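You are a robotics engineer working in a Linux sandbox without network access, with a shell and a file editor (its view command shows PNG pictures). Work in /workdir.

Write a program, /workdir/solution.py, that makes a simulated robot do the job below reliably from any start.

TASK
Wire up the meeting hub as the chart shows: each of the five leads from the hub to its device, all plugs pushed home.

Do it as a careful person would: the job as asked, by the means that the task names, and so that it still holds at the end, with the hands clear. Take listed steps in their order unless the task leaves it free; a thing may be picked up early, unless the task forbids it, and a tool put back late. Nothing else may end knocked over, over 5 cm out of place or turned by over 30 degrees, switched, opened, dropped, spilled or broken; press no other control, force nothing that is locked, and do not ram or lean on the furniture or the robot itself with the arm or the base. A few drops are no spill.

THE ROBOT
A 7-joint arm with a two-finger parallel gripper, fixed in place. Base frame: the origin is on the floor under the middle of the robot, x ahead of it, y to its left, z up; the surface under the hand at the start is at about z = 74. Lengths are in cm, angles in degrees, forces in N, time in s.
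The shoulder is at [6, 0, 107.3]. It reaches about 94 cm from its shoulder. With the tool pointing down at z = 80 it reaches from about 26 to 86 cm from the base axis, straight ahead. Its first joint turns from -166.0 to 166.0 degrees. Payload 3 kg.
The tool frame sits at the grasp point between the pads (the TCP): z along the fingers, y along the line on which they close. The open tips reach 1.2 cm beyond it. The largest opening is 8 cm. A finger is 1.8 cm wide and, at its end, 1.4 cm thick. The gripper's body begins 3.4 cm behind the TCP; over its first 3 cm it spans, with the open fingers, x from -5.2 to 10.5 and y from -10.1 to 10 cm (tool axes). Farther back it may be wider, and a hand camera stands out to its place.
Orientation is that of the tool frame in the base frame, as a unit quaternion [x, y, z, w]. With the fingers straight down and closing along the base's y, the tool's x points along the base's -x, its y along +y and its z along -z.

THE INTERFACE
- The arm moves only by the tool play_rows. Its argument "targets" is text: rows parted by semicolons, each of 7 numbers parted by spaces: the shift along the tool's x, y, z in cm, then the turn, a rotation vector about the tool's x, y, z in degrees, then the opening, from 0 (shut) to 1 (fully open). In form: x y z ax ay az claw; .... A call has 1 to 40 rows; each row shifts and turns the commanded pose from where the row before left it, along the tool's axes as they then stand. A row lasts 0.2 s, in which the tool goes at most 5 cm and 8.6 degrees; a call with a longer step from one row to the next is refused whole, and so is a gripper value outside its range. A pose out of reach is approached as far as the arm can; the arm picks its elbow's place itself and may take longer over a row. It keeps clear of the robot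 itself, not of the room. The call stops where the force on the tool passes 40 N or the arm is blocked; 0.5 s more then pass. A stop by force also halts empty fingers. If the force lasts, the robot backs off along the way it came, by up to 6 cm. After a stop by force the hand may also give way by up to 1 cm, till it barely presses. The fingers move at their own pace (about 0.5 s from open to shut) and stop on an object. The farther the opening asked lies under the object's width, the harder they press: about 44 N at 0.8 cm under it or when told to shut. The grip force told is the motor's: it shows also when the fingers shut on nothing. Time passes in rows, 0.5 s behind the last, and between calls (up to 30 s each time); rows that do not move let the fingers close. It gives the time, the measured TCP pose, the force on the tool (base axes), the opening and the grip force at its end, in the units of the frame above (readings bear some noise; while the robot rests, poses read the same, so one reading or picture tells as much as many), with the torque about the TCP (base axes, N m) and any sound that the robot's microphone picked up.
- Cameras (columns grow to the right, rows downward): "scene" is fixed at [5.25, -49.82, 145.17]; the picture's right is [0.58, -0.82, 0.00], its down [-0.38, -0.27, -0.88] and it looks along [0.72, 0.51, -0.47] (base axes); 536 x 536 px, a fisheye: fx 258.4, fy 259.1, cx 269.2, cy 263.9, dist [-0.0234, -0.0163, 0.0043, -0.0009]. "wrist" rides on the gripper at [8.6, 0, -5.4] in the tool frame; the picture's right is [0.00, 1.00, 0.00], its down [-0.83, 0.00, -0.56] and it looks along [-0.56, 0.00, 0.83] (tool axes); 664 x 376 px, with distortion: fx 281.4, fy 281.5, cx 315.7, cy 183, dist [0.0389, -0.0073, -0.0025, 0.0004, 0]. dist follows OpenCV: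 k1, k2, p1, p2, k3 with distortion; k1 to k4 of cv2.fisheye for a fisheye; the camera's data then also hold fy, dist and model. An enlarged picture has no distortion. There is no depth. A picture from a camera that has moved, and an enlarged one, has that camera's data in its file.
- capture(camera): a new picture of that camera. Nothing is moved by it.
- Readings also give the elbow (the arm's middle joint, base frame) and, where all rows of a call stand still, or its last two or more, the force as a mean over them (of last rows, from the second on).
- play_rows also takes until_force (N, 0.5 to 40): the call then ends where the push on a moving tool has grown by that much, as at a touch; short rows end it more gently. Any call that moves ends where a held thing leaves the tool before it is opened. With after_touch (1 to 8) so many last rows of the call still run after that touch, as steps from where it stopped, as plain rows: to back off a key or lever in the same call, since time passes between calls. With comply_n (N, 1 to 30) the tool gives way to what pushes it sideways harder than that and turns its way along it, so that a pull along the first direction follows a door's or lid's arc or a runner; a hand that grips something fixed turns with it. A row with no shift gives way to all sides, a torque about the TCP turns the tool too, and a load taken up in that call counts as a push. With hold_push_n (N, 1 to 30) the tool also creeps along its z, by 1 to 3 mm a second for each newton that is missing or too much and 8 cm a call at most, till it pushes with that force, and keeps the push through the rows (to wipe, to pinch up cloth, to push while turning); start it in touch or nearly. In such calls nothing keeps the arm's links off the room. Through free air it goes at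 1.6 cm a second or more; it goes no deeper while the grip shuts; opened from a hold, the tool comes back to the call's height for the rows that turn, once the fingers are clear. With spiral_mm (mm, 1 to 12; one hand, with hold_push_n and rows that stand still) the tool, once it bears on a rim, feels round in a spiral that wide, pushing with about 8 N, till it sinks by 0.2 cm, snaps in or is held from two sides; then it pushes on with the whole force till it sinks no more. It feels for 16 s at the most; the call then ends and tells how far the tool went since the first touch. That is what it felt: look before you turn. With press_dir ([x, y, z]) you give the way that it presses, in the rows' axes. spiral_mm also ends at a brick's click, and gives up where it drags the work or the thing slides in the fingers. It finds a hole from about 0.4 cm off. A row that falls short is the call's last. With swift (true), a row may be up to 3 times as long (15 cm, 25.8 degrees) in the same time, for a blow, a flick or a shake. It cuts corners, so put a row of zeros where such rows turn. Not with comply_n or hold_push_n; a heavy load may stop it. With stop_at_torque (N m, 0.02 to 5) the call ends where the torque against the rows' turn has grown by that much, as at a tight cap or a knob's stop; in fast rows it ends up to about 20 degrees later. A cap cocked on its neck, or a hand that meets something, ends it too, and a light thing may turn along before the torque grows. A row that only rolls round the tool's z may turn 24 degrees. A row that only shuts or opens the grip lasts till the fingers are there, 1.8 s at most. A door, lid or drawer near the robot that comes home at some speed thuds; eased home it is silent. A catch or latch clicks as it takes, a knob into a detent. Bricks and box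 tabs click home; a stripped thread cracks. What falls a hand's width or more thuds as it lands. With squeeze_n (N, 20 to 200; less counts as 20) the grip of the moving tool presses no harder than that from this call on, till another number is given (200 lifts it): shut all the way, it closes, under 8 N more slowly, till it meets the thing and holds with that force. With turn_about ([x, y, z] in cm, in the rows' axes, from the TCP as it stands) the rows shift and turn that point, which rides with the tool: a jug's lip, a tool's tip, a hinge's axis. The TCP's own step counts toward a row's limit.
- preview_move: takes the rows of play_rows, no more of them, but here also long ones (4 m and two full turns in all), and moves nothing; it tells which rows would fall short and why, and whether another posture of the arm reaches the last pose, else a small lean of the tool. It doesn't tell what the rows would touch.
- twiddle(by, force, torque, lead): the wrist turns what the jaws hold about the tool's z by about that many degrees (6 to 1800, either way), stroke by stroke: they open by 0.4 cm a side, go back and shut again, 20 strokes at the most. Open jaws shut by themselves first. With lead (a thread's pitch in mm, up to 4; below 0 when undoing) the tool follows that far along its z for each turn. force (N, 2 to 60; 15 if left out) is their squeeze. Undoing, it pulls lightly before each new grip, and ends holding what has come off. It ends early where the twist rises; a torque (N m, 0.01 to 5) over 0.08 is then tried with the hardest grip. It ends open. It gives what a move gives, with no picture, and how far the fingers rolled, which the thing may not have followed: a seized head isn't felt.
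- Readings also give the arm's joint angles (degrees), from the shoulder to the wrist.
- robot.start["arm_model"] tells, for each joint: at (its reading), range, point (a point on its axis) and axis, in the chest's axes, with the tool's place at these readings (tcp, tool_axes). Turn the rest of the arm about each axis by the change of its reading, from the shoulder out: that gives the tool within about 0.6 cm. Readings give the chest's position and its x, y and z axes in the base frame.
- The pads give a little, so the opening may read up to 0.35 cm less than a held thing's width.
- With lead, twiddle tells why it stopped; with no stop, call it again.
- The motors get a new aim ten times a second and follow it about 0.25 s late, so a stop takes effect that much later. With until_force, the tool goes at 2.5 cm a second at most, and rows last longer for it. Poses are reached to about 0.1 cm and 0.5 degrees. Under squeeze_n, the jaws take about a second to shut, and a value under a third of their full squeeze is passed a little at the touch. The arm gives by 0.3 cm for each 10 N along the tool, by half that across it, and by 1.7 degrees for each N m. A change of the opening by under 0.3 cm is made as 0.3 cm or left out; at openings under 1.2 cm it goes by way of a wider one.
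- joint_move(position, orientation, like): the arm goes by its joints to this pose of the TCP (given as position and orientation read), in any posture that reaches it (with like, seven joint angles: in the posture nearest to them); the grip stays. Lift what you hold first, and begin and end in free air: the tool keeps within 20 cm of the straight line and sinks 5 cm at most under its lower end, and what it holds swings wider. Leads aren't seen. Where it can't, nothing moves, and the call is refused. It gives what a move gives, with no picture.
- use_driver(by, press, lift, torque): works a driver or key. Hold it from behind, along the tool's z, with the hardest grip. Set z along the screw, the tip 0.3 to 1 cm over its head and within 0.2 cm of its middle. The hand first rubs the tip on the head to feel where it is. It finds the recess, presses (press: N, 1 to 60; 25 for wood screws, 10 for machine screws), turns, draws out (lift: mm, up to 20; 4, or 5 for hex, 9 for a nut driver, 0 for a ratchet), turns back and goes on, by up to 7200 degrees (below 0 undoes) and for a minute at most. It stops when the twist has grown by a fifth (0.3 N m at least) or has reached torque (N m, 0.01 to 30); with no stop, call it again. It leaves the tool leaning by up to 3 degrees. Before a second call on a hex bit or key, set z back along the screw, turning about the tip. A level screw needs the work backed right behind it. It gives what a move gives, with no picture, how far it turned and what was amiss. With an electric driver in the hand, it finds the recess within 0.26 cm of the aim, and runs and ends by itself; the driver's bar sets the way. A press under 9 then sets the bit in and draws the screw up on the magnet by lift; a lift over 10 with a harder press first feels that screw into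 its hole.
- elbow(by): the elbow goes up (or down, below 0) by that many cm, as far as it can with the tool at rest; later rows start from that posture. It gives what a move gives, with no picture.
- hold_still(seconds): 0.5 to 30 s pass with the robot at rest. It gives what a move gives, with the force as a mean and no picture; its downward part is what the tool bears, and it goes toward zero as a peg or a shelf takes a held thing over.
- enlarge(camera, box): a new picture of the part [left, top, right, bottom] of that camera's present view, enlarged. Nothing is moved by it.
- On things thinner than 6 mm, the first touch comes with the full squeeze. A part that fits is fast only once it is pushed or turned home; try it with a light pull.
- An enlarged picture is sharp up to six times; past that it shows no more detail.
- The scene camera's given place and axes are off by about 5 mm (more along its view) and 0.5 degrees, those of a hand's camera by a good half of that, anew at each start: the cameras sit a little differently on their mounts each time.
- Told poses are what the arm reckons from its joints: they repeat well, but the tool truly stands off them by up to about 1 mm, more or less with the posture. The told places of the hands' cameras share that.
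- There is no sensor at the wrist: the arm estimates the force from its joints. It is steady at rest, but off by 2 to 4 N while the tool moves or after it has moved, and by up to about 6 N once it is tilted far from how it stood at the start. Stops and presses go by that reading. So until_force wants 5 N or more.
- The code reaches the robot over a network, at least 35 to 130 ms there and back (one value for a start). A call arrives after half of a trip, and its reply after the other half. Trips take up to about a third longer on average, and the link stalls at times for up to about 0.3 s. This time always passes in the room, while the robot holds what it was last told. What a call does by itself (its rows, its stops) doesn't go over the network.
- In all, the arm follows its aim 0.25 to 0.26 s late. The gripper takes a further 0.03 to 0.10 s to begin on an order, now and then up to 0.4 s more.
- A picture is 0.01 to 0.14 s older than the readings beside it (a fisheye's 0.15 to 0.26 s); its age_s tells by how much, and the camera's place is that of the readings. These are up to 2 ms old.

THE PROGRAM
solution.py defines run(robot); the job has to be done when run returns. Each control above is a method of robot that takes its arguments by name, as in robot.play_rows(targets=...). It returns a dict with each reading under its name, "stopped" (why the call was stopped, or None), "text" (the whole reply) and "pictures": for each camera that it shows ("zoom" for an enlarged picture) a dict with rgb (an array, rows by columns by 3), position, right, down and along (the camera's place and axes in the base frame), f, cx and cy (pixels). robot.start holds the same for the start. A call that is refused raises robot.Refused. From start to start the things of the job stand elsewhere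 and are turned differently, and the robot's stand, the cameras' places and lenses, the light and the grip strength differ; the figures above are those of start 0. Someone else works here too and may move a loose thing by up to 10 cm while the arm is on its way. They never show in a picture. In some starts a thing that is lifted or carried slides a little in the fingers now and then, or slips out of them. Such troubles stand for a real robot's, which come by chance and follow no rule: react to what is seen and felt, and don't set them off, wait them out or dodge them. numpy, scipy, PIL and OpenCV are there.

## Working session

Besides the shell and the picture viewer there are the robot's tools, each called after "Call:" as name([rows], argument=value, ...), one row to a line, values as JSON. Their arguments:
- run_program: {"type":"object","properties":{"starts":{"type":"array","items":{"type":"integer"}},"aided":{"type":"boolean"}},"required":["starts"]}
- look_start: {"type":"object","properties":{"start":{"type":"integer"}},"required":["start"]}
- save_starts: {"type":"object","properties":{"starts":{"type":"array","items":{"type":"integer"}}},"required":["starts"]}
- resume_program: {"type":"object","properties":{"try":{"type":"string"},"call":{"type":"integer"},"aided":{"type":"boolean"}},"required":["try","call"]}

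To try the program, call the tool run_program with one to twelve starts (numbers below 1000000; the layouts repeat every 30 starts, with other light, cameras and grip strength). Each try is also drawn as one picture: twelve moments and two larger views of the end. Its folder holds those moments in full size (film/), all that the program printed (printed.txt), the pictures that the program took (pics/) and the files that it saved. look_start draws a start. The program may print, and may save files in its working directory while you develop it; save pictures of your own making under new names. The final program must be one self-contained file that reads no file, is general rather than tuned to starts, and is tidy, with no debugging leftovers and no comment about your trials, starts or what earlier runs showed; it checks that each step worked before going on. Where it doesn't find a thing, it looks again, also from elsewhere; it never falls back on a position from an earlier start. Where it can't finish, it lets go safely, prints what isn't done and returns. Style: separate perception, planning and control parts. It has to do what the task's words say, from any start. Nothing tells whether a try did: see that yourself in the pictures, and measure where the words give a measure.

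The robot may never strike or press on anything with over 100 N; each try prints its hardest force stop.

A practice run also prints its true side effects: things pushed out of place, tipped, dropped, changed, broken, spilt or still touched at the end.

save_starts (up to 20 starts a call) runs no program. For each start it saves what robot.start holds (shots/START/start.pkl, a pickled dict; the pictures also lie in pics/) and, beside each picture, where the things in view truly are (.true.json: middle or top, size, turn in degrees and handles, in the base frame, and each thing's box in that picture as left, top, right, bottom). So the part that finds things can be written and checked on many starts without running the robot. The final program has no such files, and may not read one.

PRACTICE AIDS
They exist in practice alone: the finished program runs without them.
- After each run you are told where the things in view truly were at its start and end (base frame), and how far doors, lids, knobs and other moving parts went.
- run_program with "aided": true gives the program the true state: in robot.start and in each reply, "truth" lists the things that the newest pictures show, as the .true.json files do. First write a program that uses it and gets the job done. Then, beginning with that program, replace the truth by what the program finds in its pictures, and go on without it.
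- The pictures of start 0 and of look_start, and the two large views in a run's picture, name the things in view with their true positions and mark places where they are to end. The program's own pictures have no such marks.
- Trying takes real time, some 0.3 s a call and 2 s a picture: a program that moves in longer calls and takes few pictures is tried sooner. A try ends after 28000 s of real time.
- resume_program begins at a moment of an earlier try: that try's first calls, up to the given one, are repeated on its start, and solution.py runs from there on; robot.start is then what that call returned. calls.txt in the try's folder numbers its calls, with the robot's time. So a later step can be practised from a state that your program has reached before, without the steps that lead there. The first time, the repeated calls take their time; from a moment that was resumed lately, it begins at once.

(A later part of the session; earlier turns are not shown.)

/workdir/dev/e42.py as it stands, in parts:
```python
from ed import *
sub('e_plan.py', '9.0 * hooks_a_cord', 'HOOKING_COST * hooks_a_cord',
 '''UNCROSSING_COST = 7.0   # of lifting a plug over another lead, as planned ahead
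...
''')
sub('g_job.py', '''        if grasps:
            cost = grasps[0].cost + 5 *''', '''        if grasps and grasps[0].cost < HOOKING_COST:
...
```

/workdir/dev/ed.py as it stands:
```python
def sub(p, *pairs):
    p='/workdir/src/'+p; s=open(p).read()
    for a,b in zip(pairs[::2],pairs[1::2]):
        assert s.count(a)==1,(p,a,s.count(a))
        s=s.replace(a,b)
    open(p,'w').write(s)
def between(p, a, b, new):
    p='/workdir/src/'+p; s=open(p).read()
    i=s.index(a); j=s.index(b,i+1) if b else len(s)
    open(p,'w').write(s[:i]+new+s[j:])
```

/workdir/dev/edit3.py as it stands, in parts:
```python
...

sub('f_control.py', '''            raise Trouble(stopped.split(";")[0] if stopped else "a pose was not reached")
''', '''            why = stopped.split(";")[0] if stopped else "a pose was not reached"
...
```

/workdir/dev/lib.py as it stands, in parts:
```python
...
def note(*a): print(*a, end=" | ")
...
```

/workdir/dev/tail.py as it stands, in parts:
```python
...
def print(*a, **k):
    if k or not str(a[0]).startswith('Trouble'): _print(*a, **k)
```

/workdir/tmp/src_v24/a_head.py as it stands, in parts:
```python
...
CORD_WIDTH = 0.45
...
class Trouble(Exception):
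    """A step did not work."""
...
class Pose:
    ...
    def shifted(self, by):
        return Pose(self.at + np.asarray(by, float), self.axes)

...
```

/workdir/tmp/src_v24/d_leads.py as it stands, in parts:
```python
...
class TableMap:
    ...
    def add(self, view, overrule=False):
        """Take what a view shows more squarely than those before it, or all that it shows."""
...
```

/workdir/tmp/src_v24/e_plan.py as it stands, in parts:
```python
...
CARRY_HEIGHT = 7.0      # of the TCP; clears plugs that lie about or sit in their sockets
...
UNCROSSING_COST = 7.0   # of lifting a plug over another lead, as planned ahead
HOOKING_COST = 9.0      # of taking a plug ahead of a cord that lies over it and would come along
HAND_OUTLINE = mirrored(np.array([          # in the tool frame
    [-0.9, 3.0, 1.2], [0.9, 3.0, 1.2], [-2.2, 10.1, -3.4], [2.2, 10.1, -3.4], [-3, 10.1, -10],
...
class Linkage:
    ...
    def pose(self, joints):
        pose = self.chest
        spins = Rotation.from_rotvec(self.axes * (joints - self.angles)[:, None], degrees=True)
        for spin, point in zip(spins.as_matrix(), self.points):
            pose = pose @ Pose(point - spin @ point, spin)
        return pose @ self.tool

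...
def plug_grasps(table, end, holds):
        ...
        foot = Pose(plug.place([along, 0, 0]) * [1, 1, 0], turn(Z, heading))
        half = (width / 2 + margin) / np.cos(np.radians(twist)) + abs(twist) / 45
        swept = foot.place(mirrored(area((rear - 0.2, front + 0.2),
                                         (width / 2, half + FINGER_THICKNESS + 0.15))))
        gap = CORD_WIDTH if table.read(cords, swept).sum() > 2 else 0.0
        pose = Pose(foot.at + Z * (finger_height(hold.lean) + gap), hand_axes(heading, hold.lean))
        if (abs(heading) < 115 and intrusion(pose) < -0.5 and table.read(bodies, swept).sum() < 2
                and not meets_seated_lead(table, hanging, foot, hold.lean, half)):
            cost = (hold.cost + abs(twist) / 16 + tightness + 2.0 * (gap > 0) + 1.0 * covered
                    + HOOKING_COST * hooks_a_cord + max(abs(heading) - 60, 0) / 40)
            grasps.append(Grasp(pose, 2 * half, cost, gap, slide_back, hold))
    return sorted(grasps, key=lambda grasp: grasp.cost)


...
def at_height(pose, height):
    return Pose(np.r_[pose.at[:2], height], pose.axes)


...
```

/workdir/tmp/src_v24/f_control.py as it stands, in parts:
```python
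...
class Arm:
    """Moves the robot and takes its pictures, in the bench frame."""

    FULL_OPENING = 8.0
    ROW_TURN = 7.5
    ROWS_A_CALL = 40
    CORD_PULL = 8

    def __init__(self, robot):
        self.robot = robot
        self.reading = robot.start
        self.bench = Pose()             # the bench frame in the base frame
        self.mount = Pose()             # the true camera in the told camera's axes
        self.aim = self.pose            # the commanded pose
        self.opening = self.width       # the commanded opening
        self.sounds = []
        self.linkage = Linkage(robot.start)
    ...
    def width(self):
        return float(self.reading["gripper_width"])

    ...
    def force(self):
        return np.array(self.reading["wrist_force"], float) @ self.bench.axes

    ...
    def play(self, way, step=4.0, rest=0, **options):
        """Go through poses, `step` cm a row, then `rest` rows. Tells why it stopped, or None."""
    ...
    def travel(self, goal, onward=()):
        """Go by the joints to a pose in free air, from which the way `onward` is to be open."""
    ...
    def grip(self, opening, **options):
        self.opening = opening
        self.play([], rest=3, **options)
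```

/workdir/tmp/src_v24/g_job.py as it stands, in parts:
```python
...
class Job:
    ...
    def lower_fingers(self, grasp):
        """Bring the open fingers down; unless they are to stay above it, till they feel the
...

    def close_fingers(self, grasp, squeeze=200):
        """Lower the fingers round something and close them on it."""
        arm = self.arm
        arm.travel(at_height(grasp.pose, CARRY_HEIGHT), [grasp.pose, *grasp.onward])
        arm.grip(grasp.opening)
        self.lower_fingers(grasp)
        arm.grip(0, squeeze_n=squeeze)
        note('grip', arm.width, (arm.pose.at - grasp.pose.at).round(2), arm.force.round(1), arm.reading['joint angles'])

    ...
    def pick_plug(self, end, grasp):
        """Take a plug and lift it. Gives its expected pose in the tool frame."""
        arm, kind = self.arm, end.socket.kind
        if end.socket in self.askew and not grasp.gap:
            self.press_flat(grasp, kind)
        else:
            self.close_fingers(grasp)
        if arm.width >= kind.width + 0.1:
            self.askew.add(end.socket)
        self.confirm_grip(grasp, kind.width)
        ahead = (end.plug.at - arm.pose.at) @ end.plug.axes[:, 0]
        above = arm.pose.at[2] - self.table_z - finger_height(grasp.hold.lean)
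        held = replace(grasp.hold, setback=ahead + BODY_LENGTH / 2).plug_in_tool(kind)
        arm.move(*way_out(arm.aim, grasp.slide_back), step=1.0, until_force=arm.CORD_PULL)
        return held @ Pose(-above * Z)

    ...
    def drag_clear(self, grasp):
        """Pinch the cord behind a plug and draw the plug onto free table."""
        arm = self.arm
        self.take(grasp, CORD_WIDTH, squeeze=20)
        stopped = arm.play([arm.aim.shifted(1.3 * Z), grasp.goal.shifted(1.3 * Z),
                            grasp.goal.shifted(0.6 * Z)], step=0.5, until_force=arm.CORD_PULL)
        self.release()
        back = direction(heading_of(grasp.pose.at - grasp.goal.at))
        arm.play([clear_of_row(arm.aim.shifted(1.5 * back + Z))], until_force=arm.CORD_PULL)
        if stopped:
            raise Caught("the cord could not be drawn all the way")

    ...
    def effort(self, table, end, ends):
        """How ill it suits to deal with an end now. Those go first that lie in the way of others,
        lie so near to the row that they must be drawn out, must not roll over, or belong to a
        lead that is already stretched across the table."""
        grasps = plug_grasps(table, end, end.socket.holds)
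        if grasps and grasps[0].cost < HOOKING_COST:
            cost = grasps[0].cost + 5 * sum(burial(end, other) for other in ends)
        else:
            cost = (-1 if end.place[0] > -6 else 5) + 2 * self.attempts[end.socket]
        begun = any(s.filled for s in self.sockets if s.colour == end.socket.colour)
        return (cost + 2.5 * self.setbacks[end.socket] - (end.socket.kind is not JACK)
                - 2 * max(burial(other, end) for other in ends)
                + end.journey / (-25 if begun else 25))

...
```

```bash
cd /workdir; grep -E "^\[2[2-5]" runs/037_start12007/notes.txt | cut -c1-170; grep -E "^(236|237|238|239|24[0-2]) " runs/037_start12007/replies.txt | sed 's/joints allow[^|]*//' | cut -c1-330; cat > solution.py <<'EOF'
def run(robot):
    print(robot.start['text'])
EOF
```

```text
[225 306s] tangle r<g+ g<r+ w<o+ y<w+ | yD -0.5 rH 0.1 gH 0.2 yH 1.0 oD 3.5 rD 8.2
[227 309s] END the yellow lead at its device [-19.7 -24.7   0.6] -34 1000110010
[227 309s] step plug_in 0.0 0.0 open 3.1 gap 0.0 back 1 Hold(lean=28, setback=2.85, cost=0.0) [-20.8 -23.9   1.5] None 0
[235 326s] grip 1.43 [-0.02  0.   -0.08] [2.6 1.4 3.2] [57.1, 44.8, -45.5, 138.9, 146.1, 10.9, -86.1]
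[239 336s] TROUBLE the held thing left the tool
[252 358s] tangle r<g+ g<r+ w<o+ | rH 0.1 gH 0.2 yH 1.1 oD 3.5 yD 4.1 rD 8.2
[254 361s] END the red lead at the hub [-16.2  23.6   0.6] -10 1000110010
[254 361s] step plug_in 0.0 0.0 open 2.8 gap 0.0 back 1 Hold(lean=15, setback=2.1, cost=0.0) [-16.8  23.7   1.4] None 0
[259 372s] grip 1.14 [-0.02  0.03 -0.09] [0.8 0.6 2.2] [58.1, 40.4, -15.1, 117.6, -10.4, 14.9, 67.1]
236 play_rows {'until_force': 8} 8 | t: 329.7 | position: [45.86, -6.16, 81.06] | wrist_force: [3.3, 2.0, -1.3] | gripper_width: 1.43 | grip_force: 25.3 | joint angles: [63.2, 33.1, -51.4, 143.9, 141.7, 4.1, -86.6] | 
237 joint_move {} 1 | t: 332.4 | position: [49.45, -6.18, 81.45] | wrist_force: [-0.2, 0.3, -0.9] | gripper_width: 1.43 | grip_force: 24.6 | joint angles: [37.4, 20.1, -31.5, 149.7, 62.4, 2.6, -36.7]
238 joint_move {} 1 | t: 334.1 | position: [51.21, -6.19, 81.7] | wrist_force: [1.0, 1.0, 0.5] | gripper_width: 1.43 | grip_force: 24.6 | joint angles: [21.6, 16.5, -24.0, 148.6, 23.6, 10.3, -15.5]
239 joint_move {} 1 | t: 335.9 | position: [53.0, -6.23, 81.87] | wrist_force: [0.5, 1.1, 0.5] | gripper_width: 0.0 | grip_force: 19.4 | joint angles: [-7.3, 16.4, -0.2, 142.0, 0.1, 21.6, -7.3] | stopped: the held thing left the tool; the commanded pose is now the measured one
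240 play_rows {} 3 | t: 337.2 | position: [53.0, -6.22, 81.87] | wrist_force: [0.5, 1.1, 0.5] | mean force: [0.45, 1.05, 0.52] | gripper_width: 1.5 | grip_force: 0.0 | joint angles: [-7.3, 16.4, -0.3, 142.0, 0.2, 21.6, -7.4] | 
241 play_rows {'until_force': 8} 7 | t: 346.1 | position: [52.92, -6.19, 102.17] | wrist_force: [1.6, 0.8, -1.3] | gripper_width: 1.5 | grip_force: 0.0 | joint angles: [-7.0, -9.1, -0.5, 136.8, -0.1, 52.4, -7.1] | 
242 play_rows {} 3 | t: 347.7 | position: [52.92, -6.19, 102.16] | wrist_force: [1.6, 0.8, -1.4] | mean force: [1.6, 0.75, -1.34] | gripper_width: 8.0 | grip_force: 0.1 | joint angles: [-7.0, -9.1, -0.5, 136.8, -0.1, 52.4, -7.1] | 
```

Call:
resume_program(try="033_start12007", call=350)

```text
start 12007: the program ran to its end; ended at 507 s after 0 calls; force stops 1, the hardest at 48 N; side effects: mh green lead is still touched; picture: runs/038_start12007/film.png
truly, at the start (base frame, cm): green lead middle [45.2, 39.8, 74.3]; green plug middle [59.8, 43.8, 74.6], turned -96.0 degrees; green plug middle [58.6, 32.9, 74.6], turned -96.0 degrees; red lead middle [38.1, 46.4, 74.3]; red plug middle [52.4, 51.3, 74.6], turned -92.0 degrees; red plug middle [51.9, 40.3, 74.6], turned -93.0 degrees; orange lead middle [41.2, 16.7, 74.3]; orange plug middle [56.0, 20.6, 74.6], turned -98.0 degrees; orange plug middle [54.5, 9.8, 74.6], turned -99.0 degrees; white lead middle [45.7, 26.4, 74.3]; white plug middle [60.7, 26.5, 74.5], turned -112.0 degrees; white plug middle [56.5, 16.2, 74.5], turned -108.0 degrees; yellow lead middle [39.5, 4.0, 74.3]; yellow plug middle [54.3, 1.0, 74.6], turned -119.0 degrees; yellow plug middle [48.4, -7.9, 74.6], turned -125.0 degrees
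truly, at the end (base frame, cm): green lead middle [54.5, 43.8, 75.5]; green plug middle [66.9, 57.5, 77.2], turned -90.0 degrees; red lead middle [48.9, 32.8, 74.8]; red plug middle [52.9, 51.9, 74.6], turned -36.0 degrees; orange lead middle [48.1, 19.1, 74.8]; orange plug middle [54.6, 9.8, 74.6], turned -98.0 degrees; white lead middle [54.0, 2.2, 75.5]; yellow lead middle [48.9, -10.4, 74.7]; yellow plug middle [54.2, 7.5, 74.6], turned -63.0 degrees; drinking glass middle [90.7, 56.0, 78.4], turned -90.0 degrees; drinking glass middle [90.7, 64.0, 78.4], turned -90.0 degrees; drinking glass middle [90.7, 72.0, 78.4], turned -90.0 degrees
t: 506.7
position: [51.94, 50.58, 76.27]
orientation: [-0.437, 0.866, 0.109, 0.216]
wrist_force: [2.2, -0.4, 2.3]
ft_torque: [0.01, 0.05, 0.13]
gripper_width: 2.79
grip_force: 0.1
joint angles: [42.1, 47.0, 5.4, 110.9, -0.7, -5.5, -7.9]
elbow: [26.79, 19.8, 122.8]
joints allow a turn about the tool's z of: [190.0, -260.0]
chest position: [0.01, 0.0, 107.32]
chest axes: [[1.0, 0.0, 0.0], [0.0, 1.0, 0.0], [0.0, 0.0, 1.0]]
stops so far: 1, the hardest at 48 N
```

Call:
resume_program(try="033_start12007", call=174)

```text
start 12007: the program ran to its end; ended at 233 s after 0 calls; force stops 1, the hardest at 48 N; side effects: mh green lead a is still touched; picture: runs/039_start12007/film.png
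truly, at the start (base frame, cm): green lead middle [45.2, 39.8, 74.3]; green plug middle [59.8, 43.8, 74.6], turned -96.0 degrees; green plug middle [58.6, 32.9, 74.6], turned -96.0 degrees; red lead middle [38.1, 46.4, 74.3]; red plug middle [52.4, 51.3, 74.6], turned -92.0 degrees; red plug middle [51.9, 40.3, 74.6], turned -93.0 degrees; orange lead middle [41.2, 16.7, 74.3]; orange plug middle [56.0, 20.6, 74.6], turned -98.0 degrees; orange plug middle [54.5, 9.8, 74.6], turned -99.0 degrees; white lead middle [45.7, 26.4, 74.3]; white plug middle [60.7, 26.5, 74.5], turned -112.0 degrees; white plug middle [56.5, 16.2, 74.5], turned -108.0 degrees; yellow lead middle [39.5, 4.0, 74.3]; yellow plug middle [54.3, 1.0, 74.6], turned -119.0 degrees; yellow plug middle [48.4, -7.9, 74.6], turned -125.0 degrees
truly, at the end (base frame, cm): green lead middle [49.9, 46.5, 75.0]; green plug middle [66.9, 57.5, 77.2], turned -91.0 degrees; green plug middle [58.7, 32.9, 74.6], turned -98.0 degrees; red lead middle [38.1, 46.8, 74.2]; red plug middle [52.4, 51.3, 74.6], turned -92.0 degrees; red plug middle [52.0, 40.5, 74.6], turned -100.0 degrees; orange lead middle [41.3, 16.5, 74.3]; orange plug middle [56.2, 20.4, 74.6], turned -92.0 degrees; orange plug middle [54.5, 9.8, 74.6], turned -99.0 degrees; white lead middle [54.0, 2.5, 75.5]; yellow lead middle [39.5, 4.0, 74.3]; drinking glass middle [90.7, 72.0, 78.4], turned -90.0 degrees; drinking glass middle [98.7, 56.0, 78.4], turned -90.0 degrees; drinking glass middle [98.7, 72.0, 78.4], turned -90.0 degrees; wiring chart middle [93.6, 22.3, 87.3], turned -92.0 degrees
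t: 233.0
position: [65.63, 57.49, 78.03]
orientation: [0.001, 0.972, 0.0, 0.234]
wrist_force: [-0.5, -1.4, 3.2]
ft_torque: [-0.19, 0.05, 0.1]
gripper_width: 1.12
grip_force: 24.8
joint angles: [56.6, 70.1, -17.6, 58.4, -8.3, 35.7, 59.1]
elbow: [25.89, 25.7, 110.6]
joints allow a turn about the tool's z of: [70.0, -280.0]
chest position: [0.0, -0.01, 107.32]
chest axes: [[1.0, 0.0, 0.0001], [0.0, 1.0, 0.0001], [-0.0001, -0.0001, 1.0]]
stops so far: 1, the hardest at 48 N
stopped in row 3: the force on the tool passed its limit at 48 N (the readings are from after the stop); the commanded pose is now the measured one
```

```bash
cd /workdir/dev; cat > e43.py <<'EOF'
from ed import *
sub('f_control.py', '''    CORD_PULL = 8
''', '''    CORD_PULL = 8
    GENTLE_SQUEEZE, FULL_SQUEEZE = 20, 200
''')
sub('e_plan.py', '''HOOKING_COST = 9.0      # of taking a plug ahead of a cord that lies over it and would come along
''', '''COVERED_COST = 6.0      # of taking a plug from under a cord; it is better drawn out first
''', '''            cost = (hold.cost + abs(twist) / 16 + tightness + 2.0 * (gap > 0) + 1.0 * covered
                    + HOOKING_COST * hooks_a_cord + max(abs(heading) - 60, 0) / 40)''',
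'''            cost = (hold.cost + abs(twist) / 16 + tightness + max(abs(heading) - 60, 0) / 40
                    + 2.0 * (gap > 0) + COVERED_COST * (1.5 if hooks_a_cord else covered))''')
sub('g_job.py', 'grasps[0].cost < HOOKING_COST', 'grasps[0].cost < COVERED_COST',
 'self.take(grasp, CORD_WIDTH, squeeze=20)', 'self.take(grasp, CORD_WIDTH)')
between('g_job.py', '    def close_fingers(self, grasp', '        ahead = (end.plug.at', '''    def close_fingers(self, grasp):
        """Lower the fingers round something and close them gently on it."""
        arm = self.arm
        arm.travel(at_height(grasp.pose, CARRY_HEIGHT), [grasp.pose, *grasp.onward])
        arm.grip(grasp.opening)
        self.lower_fingers(grasp)
        arm.grip(0, squeeze_n=arm.GENTLE_SQUEEZE)
        note('grip', arm.width, (arm.pose.at - grasp.pose.at).round(2), arm.force.round(1), arm.reading['joint angles'])

    def press_flat(self, grasp, kind):
        """Close the fingers on a plug that a bent cord may tip up or roll onto an edge: take it
        with the fingers off the table, and press it down."""
        arm, gap = self.arm, 0.53 * kind.height
        self.close_fingers(replace(grasp, pose=grasp.pose.shifted(gap * Z), gap=gap))
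        arm.play([arm.aim.shifted(-(gap + 0.6) * Z)], step=0.08, until_force=14)
        note('level', (arm.pose.at - grasp.pose.at).round(2), arm.force.round(1), round(self.table_z, 2), arm.width)
        arm.play([at_height(arm.aim, arm.pose.at[2])], rest=1)

    def confirm_grip(self, grasp, width):
        """Check that the fingers hold one thing of this width. Only then is a plug squeezed hard:
        a cord caught beside it would shoot it out."""
        arm = self.arm
        if not width - 0.23 < arm.width < width + 0.08:
            raise Trouble(f"the fingers closed to {arm.width} cm, not on what was meant")
        self.holding = grasp
        if grasp.hold:
            arm.grip(0, squeeze_n=arm.FULL_SQUEEZE)
            note('firm', arm.width, arm.reading['grip_force'])

    def take(self, grasp, width):
        self.close_fingers(grasp)
        self.confirm_grip(grasp, width)

    def pick_plug(self, end, grasp):
        """Take a plug and lift it. Gives its expected pose in the tool frame."""
        arm, kind = self.arm, end.socket.kind
        if end.socket in self.askew and not grasp.gap:
            self.press_flat(grasp, kind)
        else:
            self.close_fingers(grasp)
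        if arm.width > kind.width:
            self.askew.add(end.socket)
        self.confirm_grip(grasp, kind.width)
''')
EOF
python e43.py; cd ..; ./build.sh "Job.MOST_ROUNDS = 30"; cat dev/summ.py dev/w2.py
```

```text
import sys, glob, re
import numpy as np
def nums(s): return [float(v) for v in re.findall(r'-?\d+\.?\d*(?:e[-+]\d+)?', s)]
for d in sorted(glob.glob('/workdir/runs/%s*' % sys.argv[1])):
    out, seated, ins, fits = [], [], [], []
    for l in open(d + '/notes.txt'):
        if not l.startswith('['): out.append(l.strip()); continue
        c = l[1:].split()[0]; b = l.split('] ', 1)[1].strip()
        if b.startswith('END'): out.append('%s:%s%s' % (c, b.split()[2][0], 'H' if 'hub' in b else 'D') + ('?' if 'None' in b else ''))
        elif b.startswith('step') and 'plug_in' not in b: out[-1] += '~' + b.split()[1][:4]
        elif b.startswith('SNAG'): out.append('<%s SNAG>' % c)
        elif b.startswith('drag'): out[-1] += '~drag'
        elif b.startswith('grasp') and ('lean=0,' in b or 'lean=20' in b): out[-1] += '~move'
        elif b.startswith('spiral'): out[-1] += '~spiral'
        elif b.startswith('refused'): out.append('<%s refused>' % c)
        elif b.startswith('plate None'): out[-1] += '~noplate'
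        elif b.startswith('TROUBLE'): out.append('<%s %s>' % (c, b[8:60].replace('the force on the tool', 'F')))
        elif b.startswith('seated'): seated.append(nums(b)[:4])
        elif b.startswith('fit'): fits.append(nums(b)[0])
        elif b.startswith('in '): ins.append(nums(b)[0]); out[-1] += '+'
        elif b.startswith(('wall', 'Trace')): out.append(b)
    if len(out) > 70: out = out[:30] + ['...'] + out[-5:]
    s = np.array(seated).reshape(-1, 4)
    print(d.split('/')[-1], ' '.join(out), '| seated %d x %.2f..%.2f sh %.2f' % (len(s), s[-10:, 0].min(), s[-10:, 0].max(), s[-10:, 3].min()) if len(s) else '', 'fit %.2f' % min(fits or [0]))
import glob,re,sys,numpy as np
def nums(s): return [float(v) for v in re.findall(r'-?\d+\.?\d*(?:e[-+]\d+)?', s)]
order='gD rD gH rH oH wH yH oD wD yD'.split(); R=[]
for d in sorted(glob.glob('/workdir/runs/%s_*'%sys.argv[1])):
    N=open(d+'/notes.txt').read().splitlines()
    s=np.array([nums(l.split('] ',1)[1])[:4] for l in N if 'seated' in l][-10:])
    if len(s)<10: continue
    dx=s[:,0]-np.median(s[:,0]); P={}
    for l in N:
        if ' END ' in l: cur=l.split('END the ')[1][0]+('H' if 'hub' in l else 'D')
        if '] in ' in l: P[cur]=[]
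        if '] push ' in l: P[cur].append(nums(l.split('push')[1])[:2]+['snap' in l])
    for k,p in P.items():
        if len(p)>1: R.append((dx[order.index(k)],d[-9:],k,p))
R.sort()
for r in R[:22]+R[-8:]: print('%.2f'%r[0],r[1],r[2],' '.join('%.2f(%.0f)%s'%(x,-f,'*'*sn) for x,f,sn in r[3]))
inc=np.array([r[3][-2][1]-r[3][-1][1] for r in R]); dx=np.array([r[0] for r in R])
for a,b in ((-99,0),(0,2),(2,4),(4,6),(6,9),(9,99)):
    m=(inc>=a)&(inc<b); print(a,b,m.sum(),dx[m].mean().round(3),np.mean(dx[m]<-0.08).round(2))
print('final force',np.percentile([-r[3][-1][1] for r in R],[0,5,50,95,100]), 'steps',np.bincount([len(r[3]) for r in R]))
```

Call:
run_program(starts=[12005,12019,12006,12016,12052,12058,12035,12049,12023,12025,12027,12029])

```text
start 12005: the program ran to its end; ended at 954 s after 578 calls; force stops 0; side effects: none; picture: runs/040_start12005/film.png
truly, at the start (base frame, cm): green lead middle [44.6, 39.6, 74.4]; green plug middle [59.8, 42.8, 74.6], turned -96.0 degrees; green plug middle [57.3, 32.2, 74.6], turned -98.0 degrees; red lead middle [31.3, 46.5, 74.0]; red plug middle [42.5, 56.3, 74.6], turned -69.0 degrees; red plug middle [46.6, 46.1, 74.6], turned -72.0 degrees; orange lead middle [41.2, 0.1, 74.3]; orange plug middle [51.3, 11.4, 74.6], turned -63.0 degrees; orange plug middle [56.3, 1.6, 74.6], turned -63.0 degrees; white lead middle [40.2, 28.6, 74.3]; white plug middle [54.2, 27.9, 74.5], turned -120.0 degrees; white plug middle [51.1, 17.3, 74.5], turned -114.0 degrees; yellow lead middle [38.4, -16.1, 74.3]; yellow plug middle [51.4, -8.4, 74.6], turned -81.0 degrees; yellow plug middle [53.1, -19.3, 74.6], turned -81.0 degrees
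truly, at the end (base frame, cm): green lead middle [49.6, 43.2, 75.3]; red lead middle [48.3, 33.2, 75.3]; orange lead middle [48.4, 9.7, 75.2]; orange plug middle [61.9, 0.5, 77.2], turned -90.0 degrees; white lead middle [49.6, 5.5, 75.2]; white plug middle [61.6, 15.7, 77.2], turned -93.0 degrees; white plug middle [61.6, -9.9, 77.2], turned -94.0 degrees; yellow lead middle [50.2, -5.1, 75.5]; yellow plug middle [61.9, 11.2, 77.2], turned -90.0 degrees; yellow plug middle [61.8, -21.2, 77.2], turned -90.0 degrees; sticky note pad middle [83.2, -19.0, 74.5], turned -86.0 degrees; sticky note pad middle [83.2, -30.0, 74.5], turned -97.0 degrees; sticky note pad middle [93.2, -19.0, 74.5], turned -93.0 degrees; sticky note pad middle [93.2, -30.0, 74.5], turned -84.0 degrees
All ten plugs are home.

start 12019: the program ran to its end; ended at 1297 s after 829 calls; force stops 0; side effects: none; picture: runs/040_start12019/film.png
truly, at the start (base frame, cm): green lead middle [36.5, 25.5, 74.3]; green plug middle [51.4, 22.9, 74.6], turned -121.0 degrees; green plug middle [45.8, 13.4, 74.6], turned -120.0 degrees; red lead middle [44.3, 28.4, 74.5]; red plug middle [54.7, 38.0, 74.6], turned -60.0 degrees; red plug middle [60.2, 28.5, 74.6], turned -60.0 degrees; orange lead middle [42.1, -10.8, 74.3]; orange plug middle [55.5, -3.7, 74.6], turned -84.0 degrees; orange plug middle [56.7, -14.7, 74.6], turned -84.0 degrees; white lead middle [40.3, 14.9, 74.2]; white plug middle [54.8, 17.6, 74.5], turned -102.0 degrees; white plug middle [53.0, 6.7, 74.5], turned -101.0 degrees; yellow lead middle [40.1, -29.9, 74.3]; yellow plug middle [55.2, -28.6, 74.6], turned -106.0 degrees; yellow plug middle [52.1, -39.1, 74.6], turned -106.0 degrees
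truly, at the end (base frame, cm): green lead middle [45.1, 21.9, 75.2]; green plug middle [56.9, 37.5, 77.2], turned -90.0 degrees; green plug middle [56.9, 8.8, 77.2], turned -90.0 degrees; red lead middle [44.1, 11.0, 75.4]; red plug middle [56.9, 22.5, 77.2], turned -90.0 degrees; red plug middle [56.9, 4.3, 77.2], turned -89.0 degrees; orange lead middle [43.4, -9.4, 75.0]; orange plug middle [56.9, 0.0, 77.2], turned -90.0 degrees; orange plug middle [56.9, -19.5, 77.2], turned -90.0 degrees; white lead middle [46.8, -12.4, 75.8]; white plug middle [56.6, -4.4, 77.2], turned -91.0 degrees; white plug middle [56.6, -30.0, 77.2], turned -90.0 degrees; yellow lead middle [45.2, -25.0, 75.3]; yellow plug middle [56.8, -8.8, 77.2], turned -89.0 degrees; yellow plug middle [56.8, -41.2, 77.2], turned -91.0 degrees; sticky note pad middle [78.2, -39.0, 74.5], turned -86.0 degrees
All ten plugs are home.

start 12006: the program ran to its end; ended at 1022 s after 656 calls; force stops 0; side effects: none; picture: runs/040_start12006/film.png
truly, at the start (base frame, cm): green lead middle [38.5, 36.4, 74.3]; green plug middle [53.6, 35.5, 74.6], turned -115.0 degrees; green plug middle [49.0, 25.5, 74.6], turned -115.0 degrees; red lead middle [43.5, 54.4, 74.3]; red plug middle [58.2, 58.2, 74.6], turned -97.0 degrees; red plug middle [56.9, 47.3, 74.6], turned -97.0 degrees; orange lead middle [31.5, 9.4, 74.0]; orange plug middle [45.4, 15.3, 74.6], turned -88.0 degrees; orange plug middle [45.7, 4.4, 74.6], turned -88.0 degrees; white lead middle [42.0, 8.3, 74.4]; white plug middle [51.1, 19.6, 74.5], turned -60.0 degrees; white plug middle [56.6, 10.1, 74.5], turned -60.0 degrees; yellow lead middle [32.6, -13.4, 74.1]; yellow plug middle [41.9, -1.5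, 74.6], turned -60.0 degrees; yellow plug middle [47.5, -11.0, 74.6], turned -60.0 degrees
truly, at the end (base frame, cm): green lead middle [49.5, 38.4, 75.3]; red lead middle [48.2, 28.5, 75.4]; orange lead middle [48.3, 5.7, 75.4]; orange plug middle [61.9, -4.5, 77.2], turned -90.0 degrees; white lead middle [49.1, -2.2, 75.4]; white plug middle [61.6, 10.6, 77.2], turned -90.0 degrees; white plug middle [61.6, -15.0, 77.2], turned -90.0 degrees; yellow lead middle [50.2, -10.1, 75.6]; yellow plug middle [61.8, 6.2, 77.2], turned -90.0 degrees; yellow plug middle [61.8, -26.2, 77.2], turned -90.0 degrees; sticky note pad middle [83.2, -24.0, 74.5], turned -86.0 degrees; sticky note pad middle [83.2, -35.0, 74.5], turned -97.0 degrees; sticky note pad middle [93.2, -24.0, 74.5], turned -93.0 degrees; sticky note pad middle [93.2, -35.0, 74.5], turned -84.0 degrees
All ten plugs are home.

start 12016: the program ran to its end; ended at 739 s after 495 calls; force stops 0; side effects: none; picture: runs/040_start12016/film.png
truly, at the start (base frame, cm): green lead middle [2.4, 51.1, 74.5]; green plug middle [15.3, 58.7, 74.6], turned -79.0 degrees; green plug middle [17.4, 47.9, 74.6], turned -81.0 degrees; red lead middle [-5.3, 49.4, 74.0]; red plug middle [6.2, 59.8, 74.6], turned -68.0 degrees; red plug middle [9.5, 49.4, 74.6], turned -72.0 degrees; orange lead middle [36.8, 25.7, 74.3]; orange plug middle [42.7, 39.7, 74.6], turned -44.0 degrees; orange plug middle [50.6, 32.0, 74.6], turned -44.0 degrees; white lead middle [21.5, 40.3, 74.2]; white plug middle [29.1, 53.1, 74.5], turned -52.0 degrees; white plug middle [35.8, 44.5, 74.5], turned -52.0 degrees; yellow lead middle [45.0, 7.9, 74.3]; yellow plug middle [48.8, 22.5, 74.6], turned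 -36.0 degrees; yellow plug middle [57.7, 16.0, 74.6], turned -36.0 degrees; wiring chart middle [55.9, 68.9, 87.3], turned -42.0 degrees
truly, at the end (base frame, cm): green lead middle [11.3, 58.6, 75.4]; green plug middle [30.5, 57.1, 77.2], turned -45.0 degrees; red lead middle [18.0, 50.2, 75.3]; red plug middle [20.8, 66.8, 77.2], turned -45.0 degrees; red plug middle [33.6, 54.0, 77.2], turned -45.0 degrees; orange lead middle [38.1, 32.4, 75.3]; orange plug middle [36.7, 50.8, 77.2], turned -45.0 degrees; orange plug middle [50.5, 37.1, 77.2], turned -45.0 degrees; white lead middle [39.6, 29.7, 75.4]; white plug middle [39.6, 47.6, 77.2], turned -45.0 degrees; white plug middle [57.7, 29.4, 77.2], turned -45.0 degrees; yellow lead middle [45.1, 27.1, 75.5]; yellow plug middle [42.9, 44.6, 77.2], turned -45.0 degrees; yellow plug middle [65.8, 21.7, 77.2], turned -46.0 degrees; sticky note pad middle [79.3, 38.3, 74.5], turned -41.0 degrees; sticky note pad middle [87.1, 30.6, 74.5], turned -52.0 degrees
All ten plugs are home.

start 12052: the program ran to its end; ended at 122 s after 112 calls; force stops 0; side effects: none; picture: runs/040_start12052/film.png
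truly, at the start (base frame, cm): green lead middle [10.6, 51.8, 74.3]; green plug middle [16.7, 65.6, 74.6], turned -45.0 degrees; green plug middle [24.5, 57.9, 74.6], turned -45.0 degrees; red lead middle [7.7, 58.8, 74.3]; red plug middle [16.3, 71.3, 74.6], turned -56.0 degrees; red plug middle [22.5, 62.2, 74.6], turned -56.0 degrees; orange lead middle [47.2, 31.3, 74.3]; orange plug middle [50.2, 44.7, 74.6], turned -28.0 degrees; orange plug middle [59.9, 39.6, 74.6], turned -28.0 degrees; white lead middle [28.1, 36.3, 74.2]; white plug middle [29.0, 51.2, 74.5], turned -25.0 degrees; white plug middle [39.0, 46.5, 74.5], turned -25.0 degrees; yellow lead middle [31.4, 12.5, 74.0]; yellow plug middle [39.2, 25.5, 74.6], turned -52.0 degrees; yellow plug middle [45.9, 16.7, 74.6], turned -52.0 degrees
truly, at the end (base frame, cm): green lead middle [10.6, 51.8, 74.3]; green plug middle [16.7, 65.6, 74.6], turned -45.0 degrees; green plug middle [24.5, 57.9, 74.6], turned -45.0 degrees; red lead middle [7.7, 58.8, 74.3]; red plug middle [16.3, 71.3, 74.6], turned -56.0 degrees; red plug middle [22.5, 62.2, 74.6], turned -56.0 degrees; orange lead middle [47.2, 31.3, 74.3]; orange plug middle [50.2, 44.7, 74.6], turned -28.0 degrees; orange plug middle [59.9, 39.6, 74.6], turned -28.0 degrees; white lead middle [28.1, 36.3, 74.2]; white plug middle [29.0, 51.2, 74.5], turned -25.0 degrees; white plug middle [39.0, 46.5, 74.5], turned -25.0 degrees; yellow lead middle [31.4, 12.5, 74.0]; yellow plug middle [39.2, 25.5, 74.6], turned -52.0 degrees; yellow plug middle [45.9, 16.7, 74.6], turned -52.0 degrees
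Stopped: the chart could not be read
Not done: no lead is plugged in.

start 12058: the program ran to its end; ended at 813 s after 558 calls; force stops 0; side effects: none; picture: runs/040_start12058/film.png
truly, at the start (base frame, cm): green lead middle [57.3, 27.5, 74.3]; green plug middle [71.5, 32.7, 74.6], turned -91.0 degrees; green plug middle [71.3, 21.7, 74.6], turned -91.0 degrees; red lead middle [39.0, 34.0, 74.2]; red plug middle [51.5, 42.7, 74.6], turned -76.0 degrees; red plug middle [54.0, 32.0, 74.6], turned -77.0 degrees; orange lead middle [49.8, -12.3, 74.5]; orange plug middle [62.3, -3.5, 74.6], turned -75.0 degrees; orange plug middle [64.7, -14.2, 74.6], turned -78.0 degrees; white lead middle [46.9, 7.9, 74.2]; white plug middle [61.1, 12.5, 74.5], turned -94.0 degrees; white plug middle [60.3, 1.5, 74.5], turned -94.0 degrees; yellow lead middle [42.2, -11.4, 74.3]; yellow plug middle [57.4, -11.3, 74.6], turned -113.0 degrees; yellow plug middle [53.1, -21.8, 74.7], turned -116.0 degrees; wiring chart middle [92.6, -4.8, 87.3], turned -95.0 degrees
truly, at the end (base frame, cm): green lead middle [54.5, 27.9, 75.4]; green plug middle [66.9, 42.5, 77.2], turned -90.0 degrees; green plug middle [66.9, 13.8, 77.2], turned -90.0 degrees; red lead middle [53.2, 18.4, 75.4]; red plug middle [66.9, 27.5, 77.2], turned -90.0 degrees; red plug middle [66.9, 9.4, 77.2], turned -90.0 degrees; orange lead middle [53.9, -7.2, 75.1]; orange plug middle [66.9, 5.0, 77.2], turned -90.0 degrees; orange plug middle [66.9, -14.5, 77.2], turned -90.0 degrees; white lead middle [54.0, -12.6, 75.3]; white plug middle [66.6, 0.5, 77.2], turned -89.0 degrees; white plug middle [66.6, -25.0, 77.2], turned -90.0 degrees; yellow lead middle [55.4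, -19.6, 75.3]; yellow plug middle [66.8, -3.9, 77.2], turned -90.0 degrees; yellow plug middle [66.8, -36.2, 77.2], turned -90.0 degrees; sticky note pad middle [88.2, -34.0, 74.5], turned -86.0 degrees
All ten plugs are home.

start 12035: the program ran to its end; ended at 849 s after 555 calls; force stops 0; side effects: none; picture: runs/040_start12035/film.png
truly, at the start (base frame, cm): green lead middle [44.6, 39.6, 74.4]; green plug middle [59.8, 42.8, 74.6], turned -96.0 degrees; green plug middle [57.3, 32.2, 74.6], turned -98.0 degrees; red lead middle [31.3, 46.5, 74.0]; red plug middle [42.5, 56.3, 74.6], turned -69.0 degrees; red plug middle [46.6, 46.1, 74.6], turned -72.0 degrees; orange lead middle [41.2, 0.1, 74.3]; orange plug middle [51.3, 11.4, 74.6], turned -63.0 degrees; orange plug middle [56.3, 1.6, 74.6], turned -63.0 degrees; white lead middle [40.2, 28.6, 74.3]; white plug middle [54.2, 27.9, 74.5], turned -120.0 degrees; white plug middle [51.1, 17.3, 74.5], turned -114.0 degrees; yellow lead middle [38.4, -16.1, 74.3]; yellow plug middle [51.4, -8.4, 74.6], turned -81.0 degrees; yellow plug middle [53.1, -19.2, 74.6], turned -81.0 degrees
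truly, at the end (base frame, cm): green lead middle [50.1, 40.9, 75.4]; red lead middle [48.4, 34.7, 75.3]; orange lead middle [48.4, 9.7, 75.1]; orange plug middle [61.9, 0.5, 77.2], turned -90.0 degrees; white lead middle [49.0, 2.8, 75.5]; white plug middle [61.6, 15.6, 77.3], turned -90.0 degrees; white plug middle [61.6, -10.0, 77.2], turned -90.0 degrees; yellow lead middle [50.2, -5.0, 75.4]; yellow plug middle [61.8, 11.2, 77.2], turned -89.0 degrees; yellow plug middle [61.8, -21.2, 77.2], turned -90.0 degrees; sticky note pad middle [83.2, -19.0, 74.5], turned -86.0 degrees; sticky note pad middle [83.2, -30.0, 74.5], turned -97.0 degrees; sticky note pad middle [93.2, -19.0, 74.5], turned -93.0 degrees; sticky note pad middle [93.2, -30.0, 74.5], turned -84.0 degrees
All ten plugs are home.

start 12049: the program ran to its end; ended at 1134 s after 694 calls; force stops 0; side effects: none; picture: runs/040_start12049/film.png
truly, at the start (base frame, cm): green lead middle [36.5, 25.5, 74.3]; green plug middle [51.4, 23.0, 74.6], turned -121.0 degrees; green plug middle [45.8, 13.5, 74.6], turned -120.0 degrees; red lead middle [44.3, 28.4, 74.5]; red plug middle [60.1, 28.5, 74.6], turned -60.0 degrees; orange lead middle [42.1, -10.7, 74.3]; orange plug middle [55.5, -3.7, 74.6], turned -84.0 degrees; orange plug middle [56.7, -14.6, 74.6], turned -84.0 degrees; white lead middle [40.3, 14.9, 74.2]; white plug middle [54.8, 17.6, 74.5], turned -102.0 degrees; white plug middle [53.0, 6.7, 74.5], turned -101.0 degrees; yellow lead middle [40.1, -29.9, 74.3]; yellow plug middle [55.2, -28.5, 74.6], turned -106.0 degrees; yellow plug middle [52.1, -39.1, 74.6], turned -106.0 degrees; wiring chart middle [83.3, -6.7, 87.3], turned -92.0 degrees
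truly, at the end (base frame, cm): green lead middle [45.8, 21.0, 75.1]; green plug middle [56.9, 8.8, 77.2], turned -90.0 degrees; red lead middle [43.4, 14.9, 75.5]; red plug middle [56.9, 4.4, 77.2], turned -90.0 degrees; orange lead middle [43.4, -10.5, 75.2]; orange plug middle [56.9, 0.0, 77.2], turned -90.0 degrees; orange plug middle [56.9, -19.5, 77.2], turned -90.0 degrees; white lead middle [44.0, -17.4, 75.5]; white plug middle [56.6, -4.4, 77.2], turned -90.0 degrees; white plug middle [56.6, -30.0, 77.2], turned -91.0 degrees; yellow lead middle [45.2, -25.0, 75.4]; yellow plug middle [56.8, -8.8, 77.2], turned -89.0 degrees; yellow plug middle [56.8, -41.2, 77.2], turned -90.0 degrees; sticky note pad middle [78.2, -39.0, 74.5], turned -86.0 degrees; sticky note pad middle [78.2, -50.0, 74.5], turned -97.0 degrees; sticky note pad middle [88.2, -39.0, 74.5], turned -93.0 degrees
All ten plugs are home.

start 12023: the program ran to its end; ended at 856 s after 599 calls; force stops 0; side effects: none; picture: runs/040_start12023/film.png
truly, at the start (base frame, cm): green lead middle [59.4, 25.8, 74.3]; green plug middle [73.0, 32.6, 74.6], turned -85.0 degrees; green plug middle [73.9, 21.7, 74.6], turned -85.0 degrees; red lead middle [47.5, 29.2, 74.3]; red plug middle [61.5, 35.0, 74.6], turned -88.0 degrees; red plug middle [61.8, 24.0, 74.6], turned -90.0 degrees; orange lead middle [43.5, -8.0, 74.3]; orange plug middle [55.1, 1.3, 74.6], turned -77.0 degrees; orange plug middle [58.8, -9.2, 74.6], turned -73.0 degrees; white lead middle [49.7, -7.4, 74.3]; white plug middle [62.7, 0.7, 74.5], turned -78.0 degrees; white plug middle [64.0, -10.0, 74.5], turned -79.0 degrees; yellow lead middle [54.0, -19.6, 74.4]; yellow plug middle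 [64.7, -30.1, 74.6], turned -114.0 degrees
truly, at the end (base frame, cm): green lead middle [54.6, 26.9, 75.5]; green plug middle [66.9, 13.8, 77.2], turned -90.0 degrees; red lead middle [53.9, 20.8, 75.2]; red plug middle [66.9, 27.5, 77.2], turned -90.0 degrees; red plug middle [66.9, 9.4, 77.2], turned -90.0 degrees; orange lead middle [53.3, -4.3, 75.4]; orange plug middle [66.9, 5.0, 77.2], turned -90.0 degrees; orange plug middle [66.9, -14.5, 77.2], turned -90.0 degrees; white lead middle [54.0, -12.1, 75.2]; white plug middle [66.6, 0.6, 77.2], turned -90.0 degrees; white plug middle [66.6, -25.0, 77.2], turned -90.0 degrees; yellow lead middle [55.2, -20.0, 75.6]; yellow plug middle [66.8, -3.8, 77.2], turned -90.0 degrees; yellow plug middle [66.8, -36.2, 77.2], turned -91.0 degrees; sticky note pad middle [88.2, -34.0, 74.5], turned -86.0 degrees; sticky note pad middle [88.2, -45.0, 74.5], turned -97.0 degrees
All ten plugs are home.

start 12025: the program ran to its end; ended at 857 s after 583 calls; force stops 1, the hardest at 40 N; side effects: none; picture: runs/040_start12025/film.png
truly, at the start (base frame, cm): green lead middle [14.6, 52.6, 74.3]; green plug middle [22.9, 65.3, 74.6], turned -54.0 degrees; green plug middle [29.3, 56.3, 74.6], turned -54.0 degrees; red lead middle [3.6, 61.3, 74.3]; red plug middle [8.6, 75.7, 74.6], turned -40.0 degrees; red plug middle [17.0, 68.5, 74.6], turned -40.0 degrees; orange lead middle [37.0, 28.8, 74.3]; orange plug middle [42.7, 42.8, 74.6], turned -42.0 degrees; orange plug middle [50.7, 35.3, 74.6], turned -44.0 degrees; white lead middle [35.3, 34.7, 74.2]; white plug middle [42.3, 47.9, 74.5], turned -50.0 degrees; white plug middle [49.5, 39.5, 74.5], turned -50.0 degrees; yellow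 lead middle [48.6, 9.0, 74.3]; yellow plug middle [49.0, 24.1, 74.6], turned -22.0 degrees; yellow plug middle [59.1, 19.9, 74.6], turned -22.0 degrees
truly, at the end (base frame, cm): green lead middle [15.3, 61.7, 75.4]; red lead middle [20.5, 55.5, 75.0]; orange lead middle [37.0, 38.5, 75.3]; orange plug middle [54.0, 40.6, 77.2], turned -45.0 degrees; white lead middle [43.3, 33.0, 75.4]; white plug middle [43.2, 51.1, 77.2], turned -45.0 degrees; white plug middle [61.2, 33.0, 77.2], turned -45.0 degrees; yellow lead middle [49.7, 28.4, 75.5]; yellow plug middle [46.4, 48.1, 77.2], turned -45.0 degrees; yellow plug middle [69.3, 25.2, 77.2], turned -45.0 degrees; sticky note pad middle [82.9, 41.9, 74.5], turned -41.0 degrees; sticky note pad middle [90.6, 34.1, 74.5], turned -52.0 degrees; sticky note pad middle [89.9, 48.9, 74.5], turned -48.0 degrees; sticky note pad middle [97.7, 41.2, 74.5], turned -39.0 degrees; wiring chart middle [63.1, 66.7, 87.3], turned -43.0 degrees
All ten plugs are home.

start 12027: the program ran to its end; ended at 854 s after 575 calls; force stops 0; side effects: none; picture: runs/040_start12027/film.png
truly, at the start (base frame, cm): green lead middle [21.1, 46.7, 74.3]; green plug middle [26.9, 60.7, 74.6], turned -44.0 degrees; green plug middle [34.9, 53.1, 74.6], turned -44.0 degrees; red lead middle [0.9, 59.7, 74.3]; red plug middle [13.1, 68.7, 74.6], turned -75.0 degrees; red plug middle [16.0, 58.0, 74.6], turned -75.0 degrees; orange lead middle [40.3, 24.1, 74.5]; orange plug middle [51.6, 34.3, 74.6], turned -68.0 degrees; orange plug middle [55.4, 24.1, 74.6], turned -71.0 degrees; white lead middle [38.0, 30.7, 74.2]; white plug middle [37.1, 45.6, 74.5], turned -19.0 degrees; white plug middle [47.5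, 42.2, 74.5], turned -22.0 degrees; yellow lead middle [50.5, 21.1, 74.3]; yellow plug middle [59.3, 33.3, 74.6], turned -57.0 degrees; yellow plug middle [65.3, 24.1, 74.6], turned -57.0 degrees
truly, at the end (base frame, cm): green lead middle [22.1, 54.9, 75.4]; red lead middle [28.8, 46.6, 75.2]; orange lead middle [46.0, 29.9, 75.3]; orange plug middle [61.1, 33.5, 77.2], turned -45.0 degrees; white lead middle [49.5, 27.2, 75.4]; white plug middle [50.2, 44.0, 77.2], turned -45.0 degrees; white plug middle [68.3, 25.9, 77.2], turned -46.0 degrees; yellow lead middle [56.8, 21.4, 75.2]; yellow plug middle [53.5, 41.0, 77.2], turned -45.0 degrees; yellow plug middle [76.4, 18.1, 77.2], turned -45.0 degrees; sticky note pad middle [89.9, 34.8, 74.5], turned -41.0 degrees; sticky note pad middle [97.7, 27.0, 74.5], turned -52.0 degrees; sticky note pad middle [97.0, 41.9, 74.5], turned -48.0 degrees; sticky note pad middle [104.8, 34.1, 74.5], turned -39.0 degrees
All ten plugs are home.

start 12029: the program ran to its end; ended at 838 s after 562 calls; force stops 0; side effects: none; picture: runs/040_start12029/film.png
truly, at the start (base frame, cm): green lead middle [44.1, 17.7, 74.3]; green plug middle [56.8, 26.0, 74.6], turned -78.0 degrees; green plug middle [59.1, 15.2, 74.6], turned -78.0 degrees; red lead middle [43.2, 34.6, 74.3]; red plug middle [55.5, 43.5, 74.6], turned -75.0 degrees; red plug middle [58.3, 32.8, 74.6], turned -75.0 degrees; orange lead middle [46.5, -13.3, 74.3]; orange plug middle [61.3, -10.0, 74.6], turned -98.0 degrees; orange plug middle [59.6, -20.8, 74.6], turned -98.0 degrees; white lead middle [45.3, 11.2, 74.3]; white plug middle [60.2, 10.1, 74.5], turned -115.0 degrees; white plug middle [55.3, 0.3, 74.5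], turned -115.0 degrees; yellow lead middle [38.2, -31.6, 74.2]; yellow plug middle [51.1, -23.8, 74.6], turned -80.0 degrees; yellow plug middle [53.0, -34.6, 74.6], turned -80.0 degrees
truly, at the end (base frame, cm): green lead middle [54.5, 27.8, 75.3]; green plug middle [66.9, 13.8, 77.2], turned -90.0 degrees; red lead middle [53.2, 18.8, 75.4]; red plug middle [66.9, 27.5, 77.2], turned -90.0 degrees; red plug middle [66.9, 9.4, 77.2], turned -90.0 degrees; orange lead middle [54.7, -8.0, 75.3]; orange plug middle [66.9, 5.0, 77.2], turned -90.0 degrees; orange plug middle [66.9, -14.5, 77.1], turned -90.0 degrees; white lead middle [53.9, -12.3, 75.4]; white plug middle [66.6, 0.6, 77.2], turned -90.0 degrees; white plug middle [66.6, -25.0, 77.2], turned -92.0 degrees; yellow lead middle [55.8, -18.0, 75.5]; yellow plug middle [66.8, -3.8, 77.2], turned -90.0 degrees; yellow plug middle [66.8, -36.2, 77.2], turned -91.0 degrees; sticky note pad middle [88.2, -34.0, 74.5], turned -86.0 degrees; sticky note pad middle [88.2, -45.0, 74.5], turned -97.0 degrees
All ten plugs are home.
```

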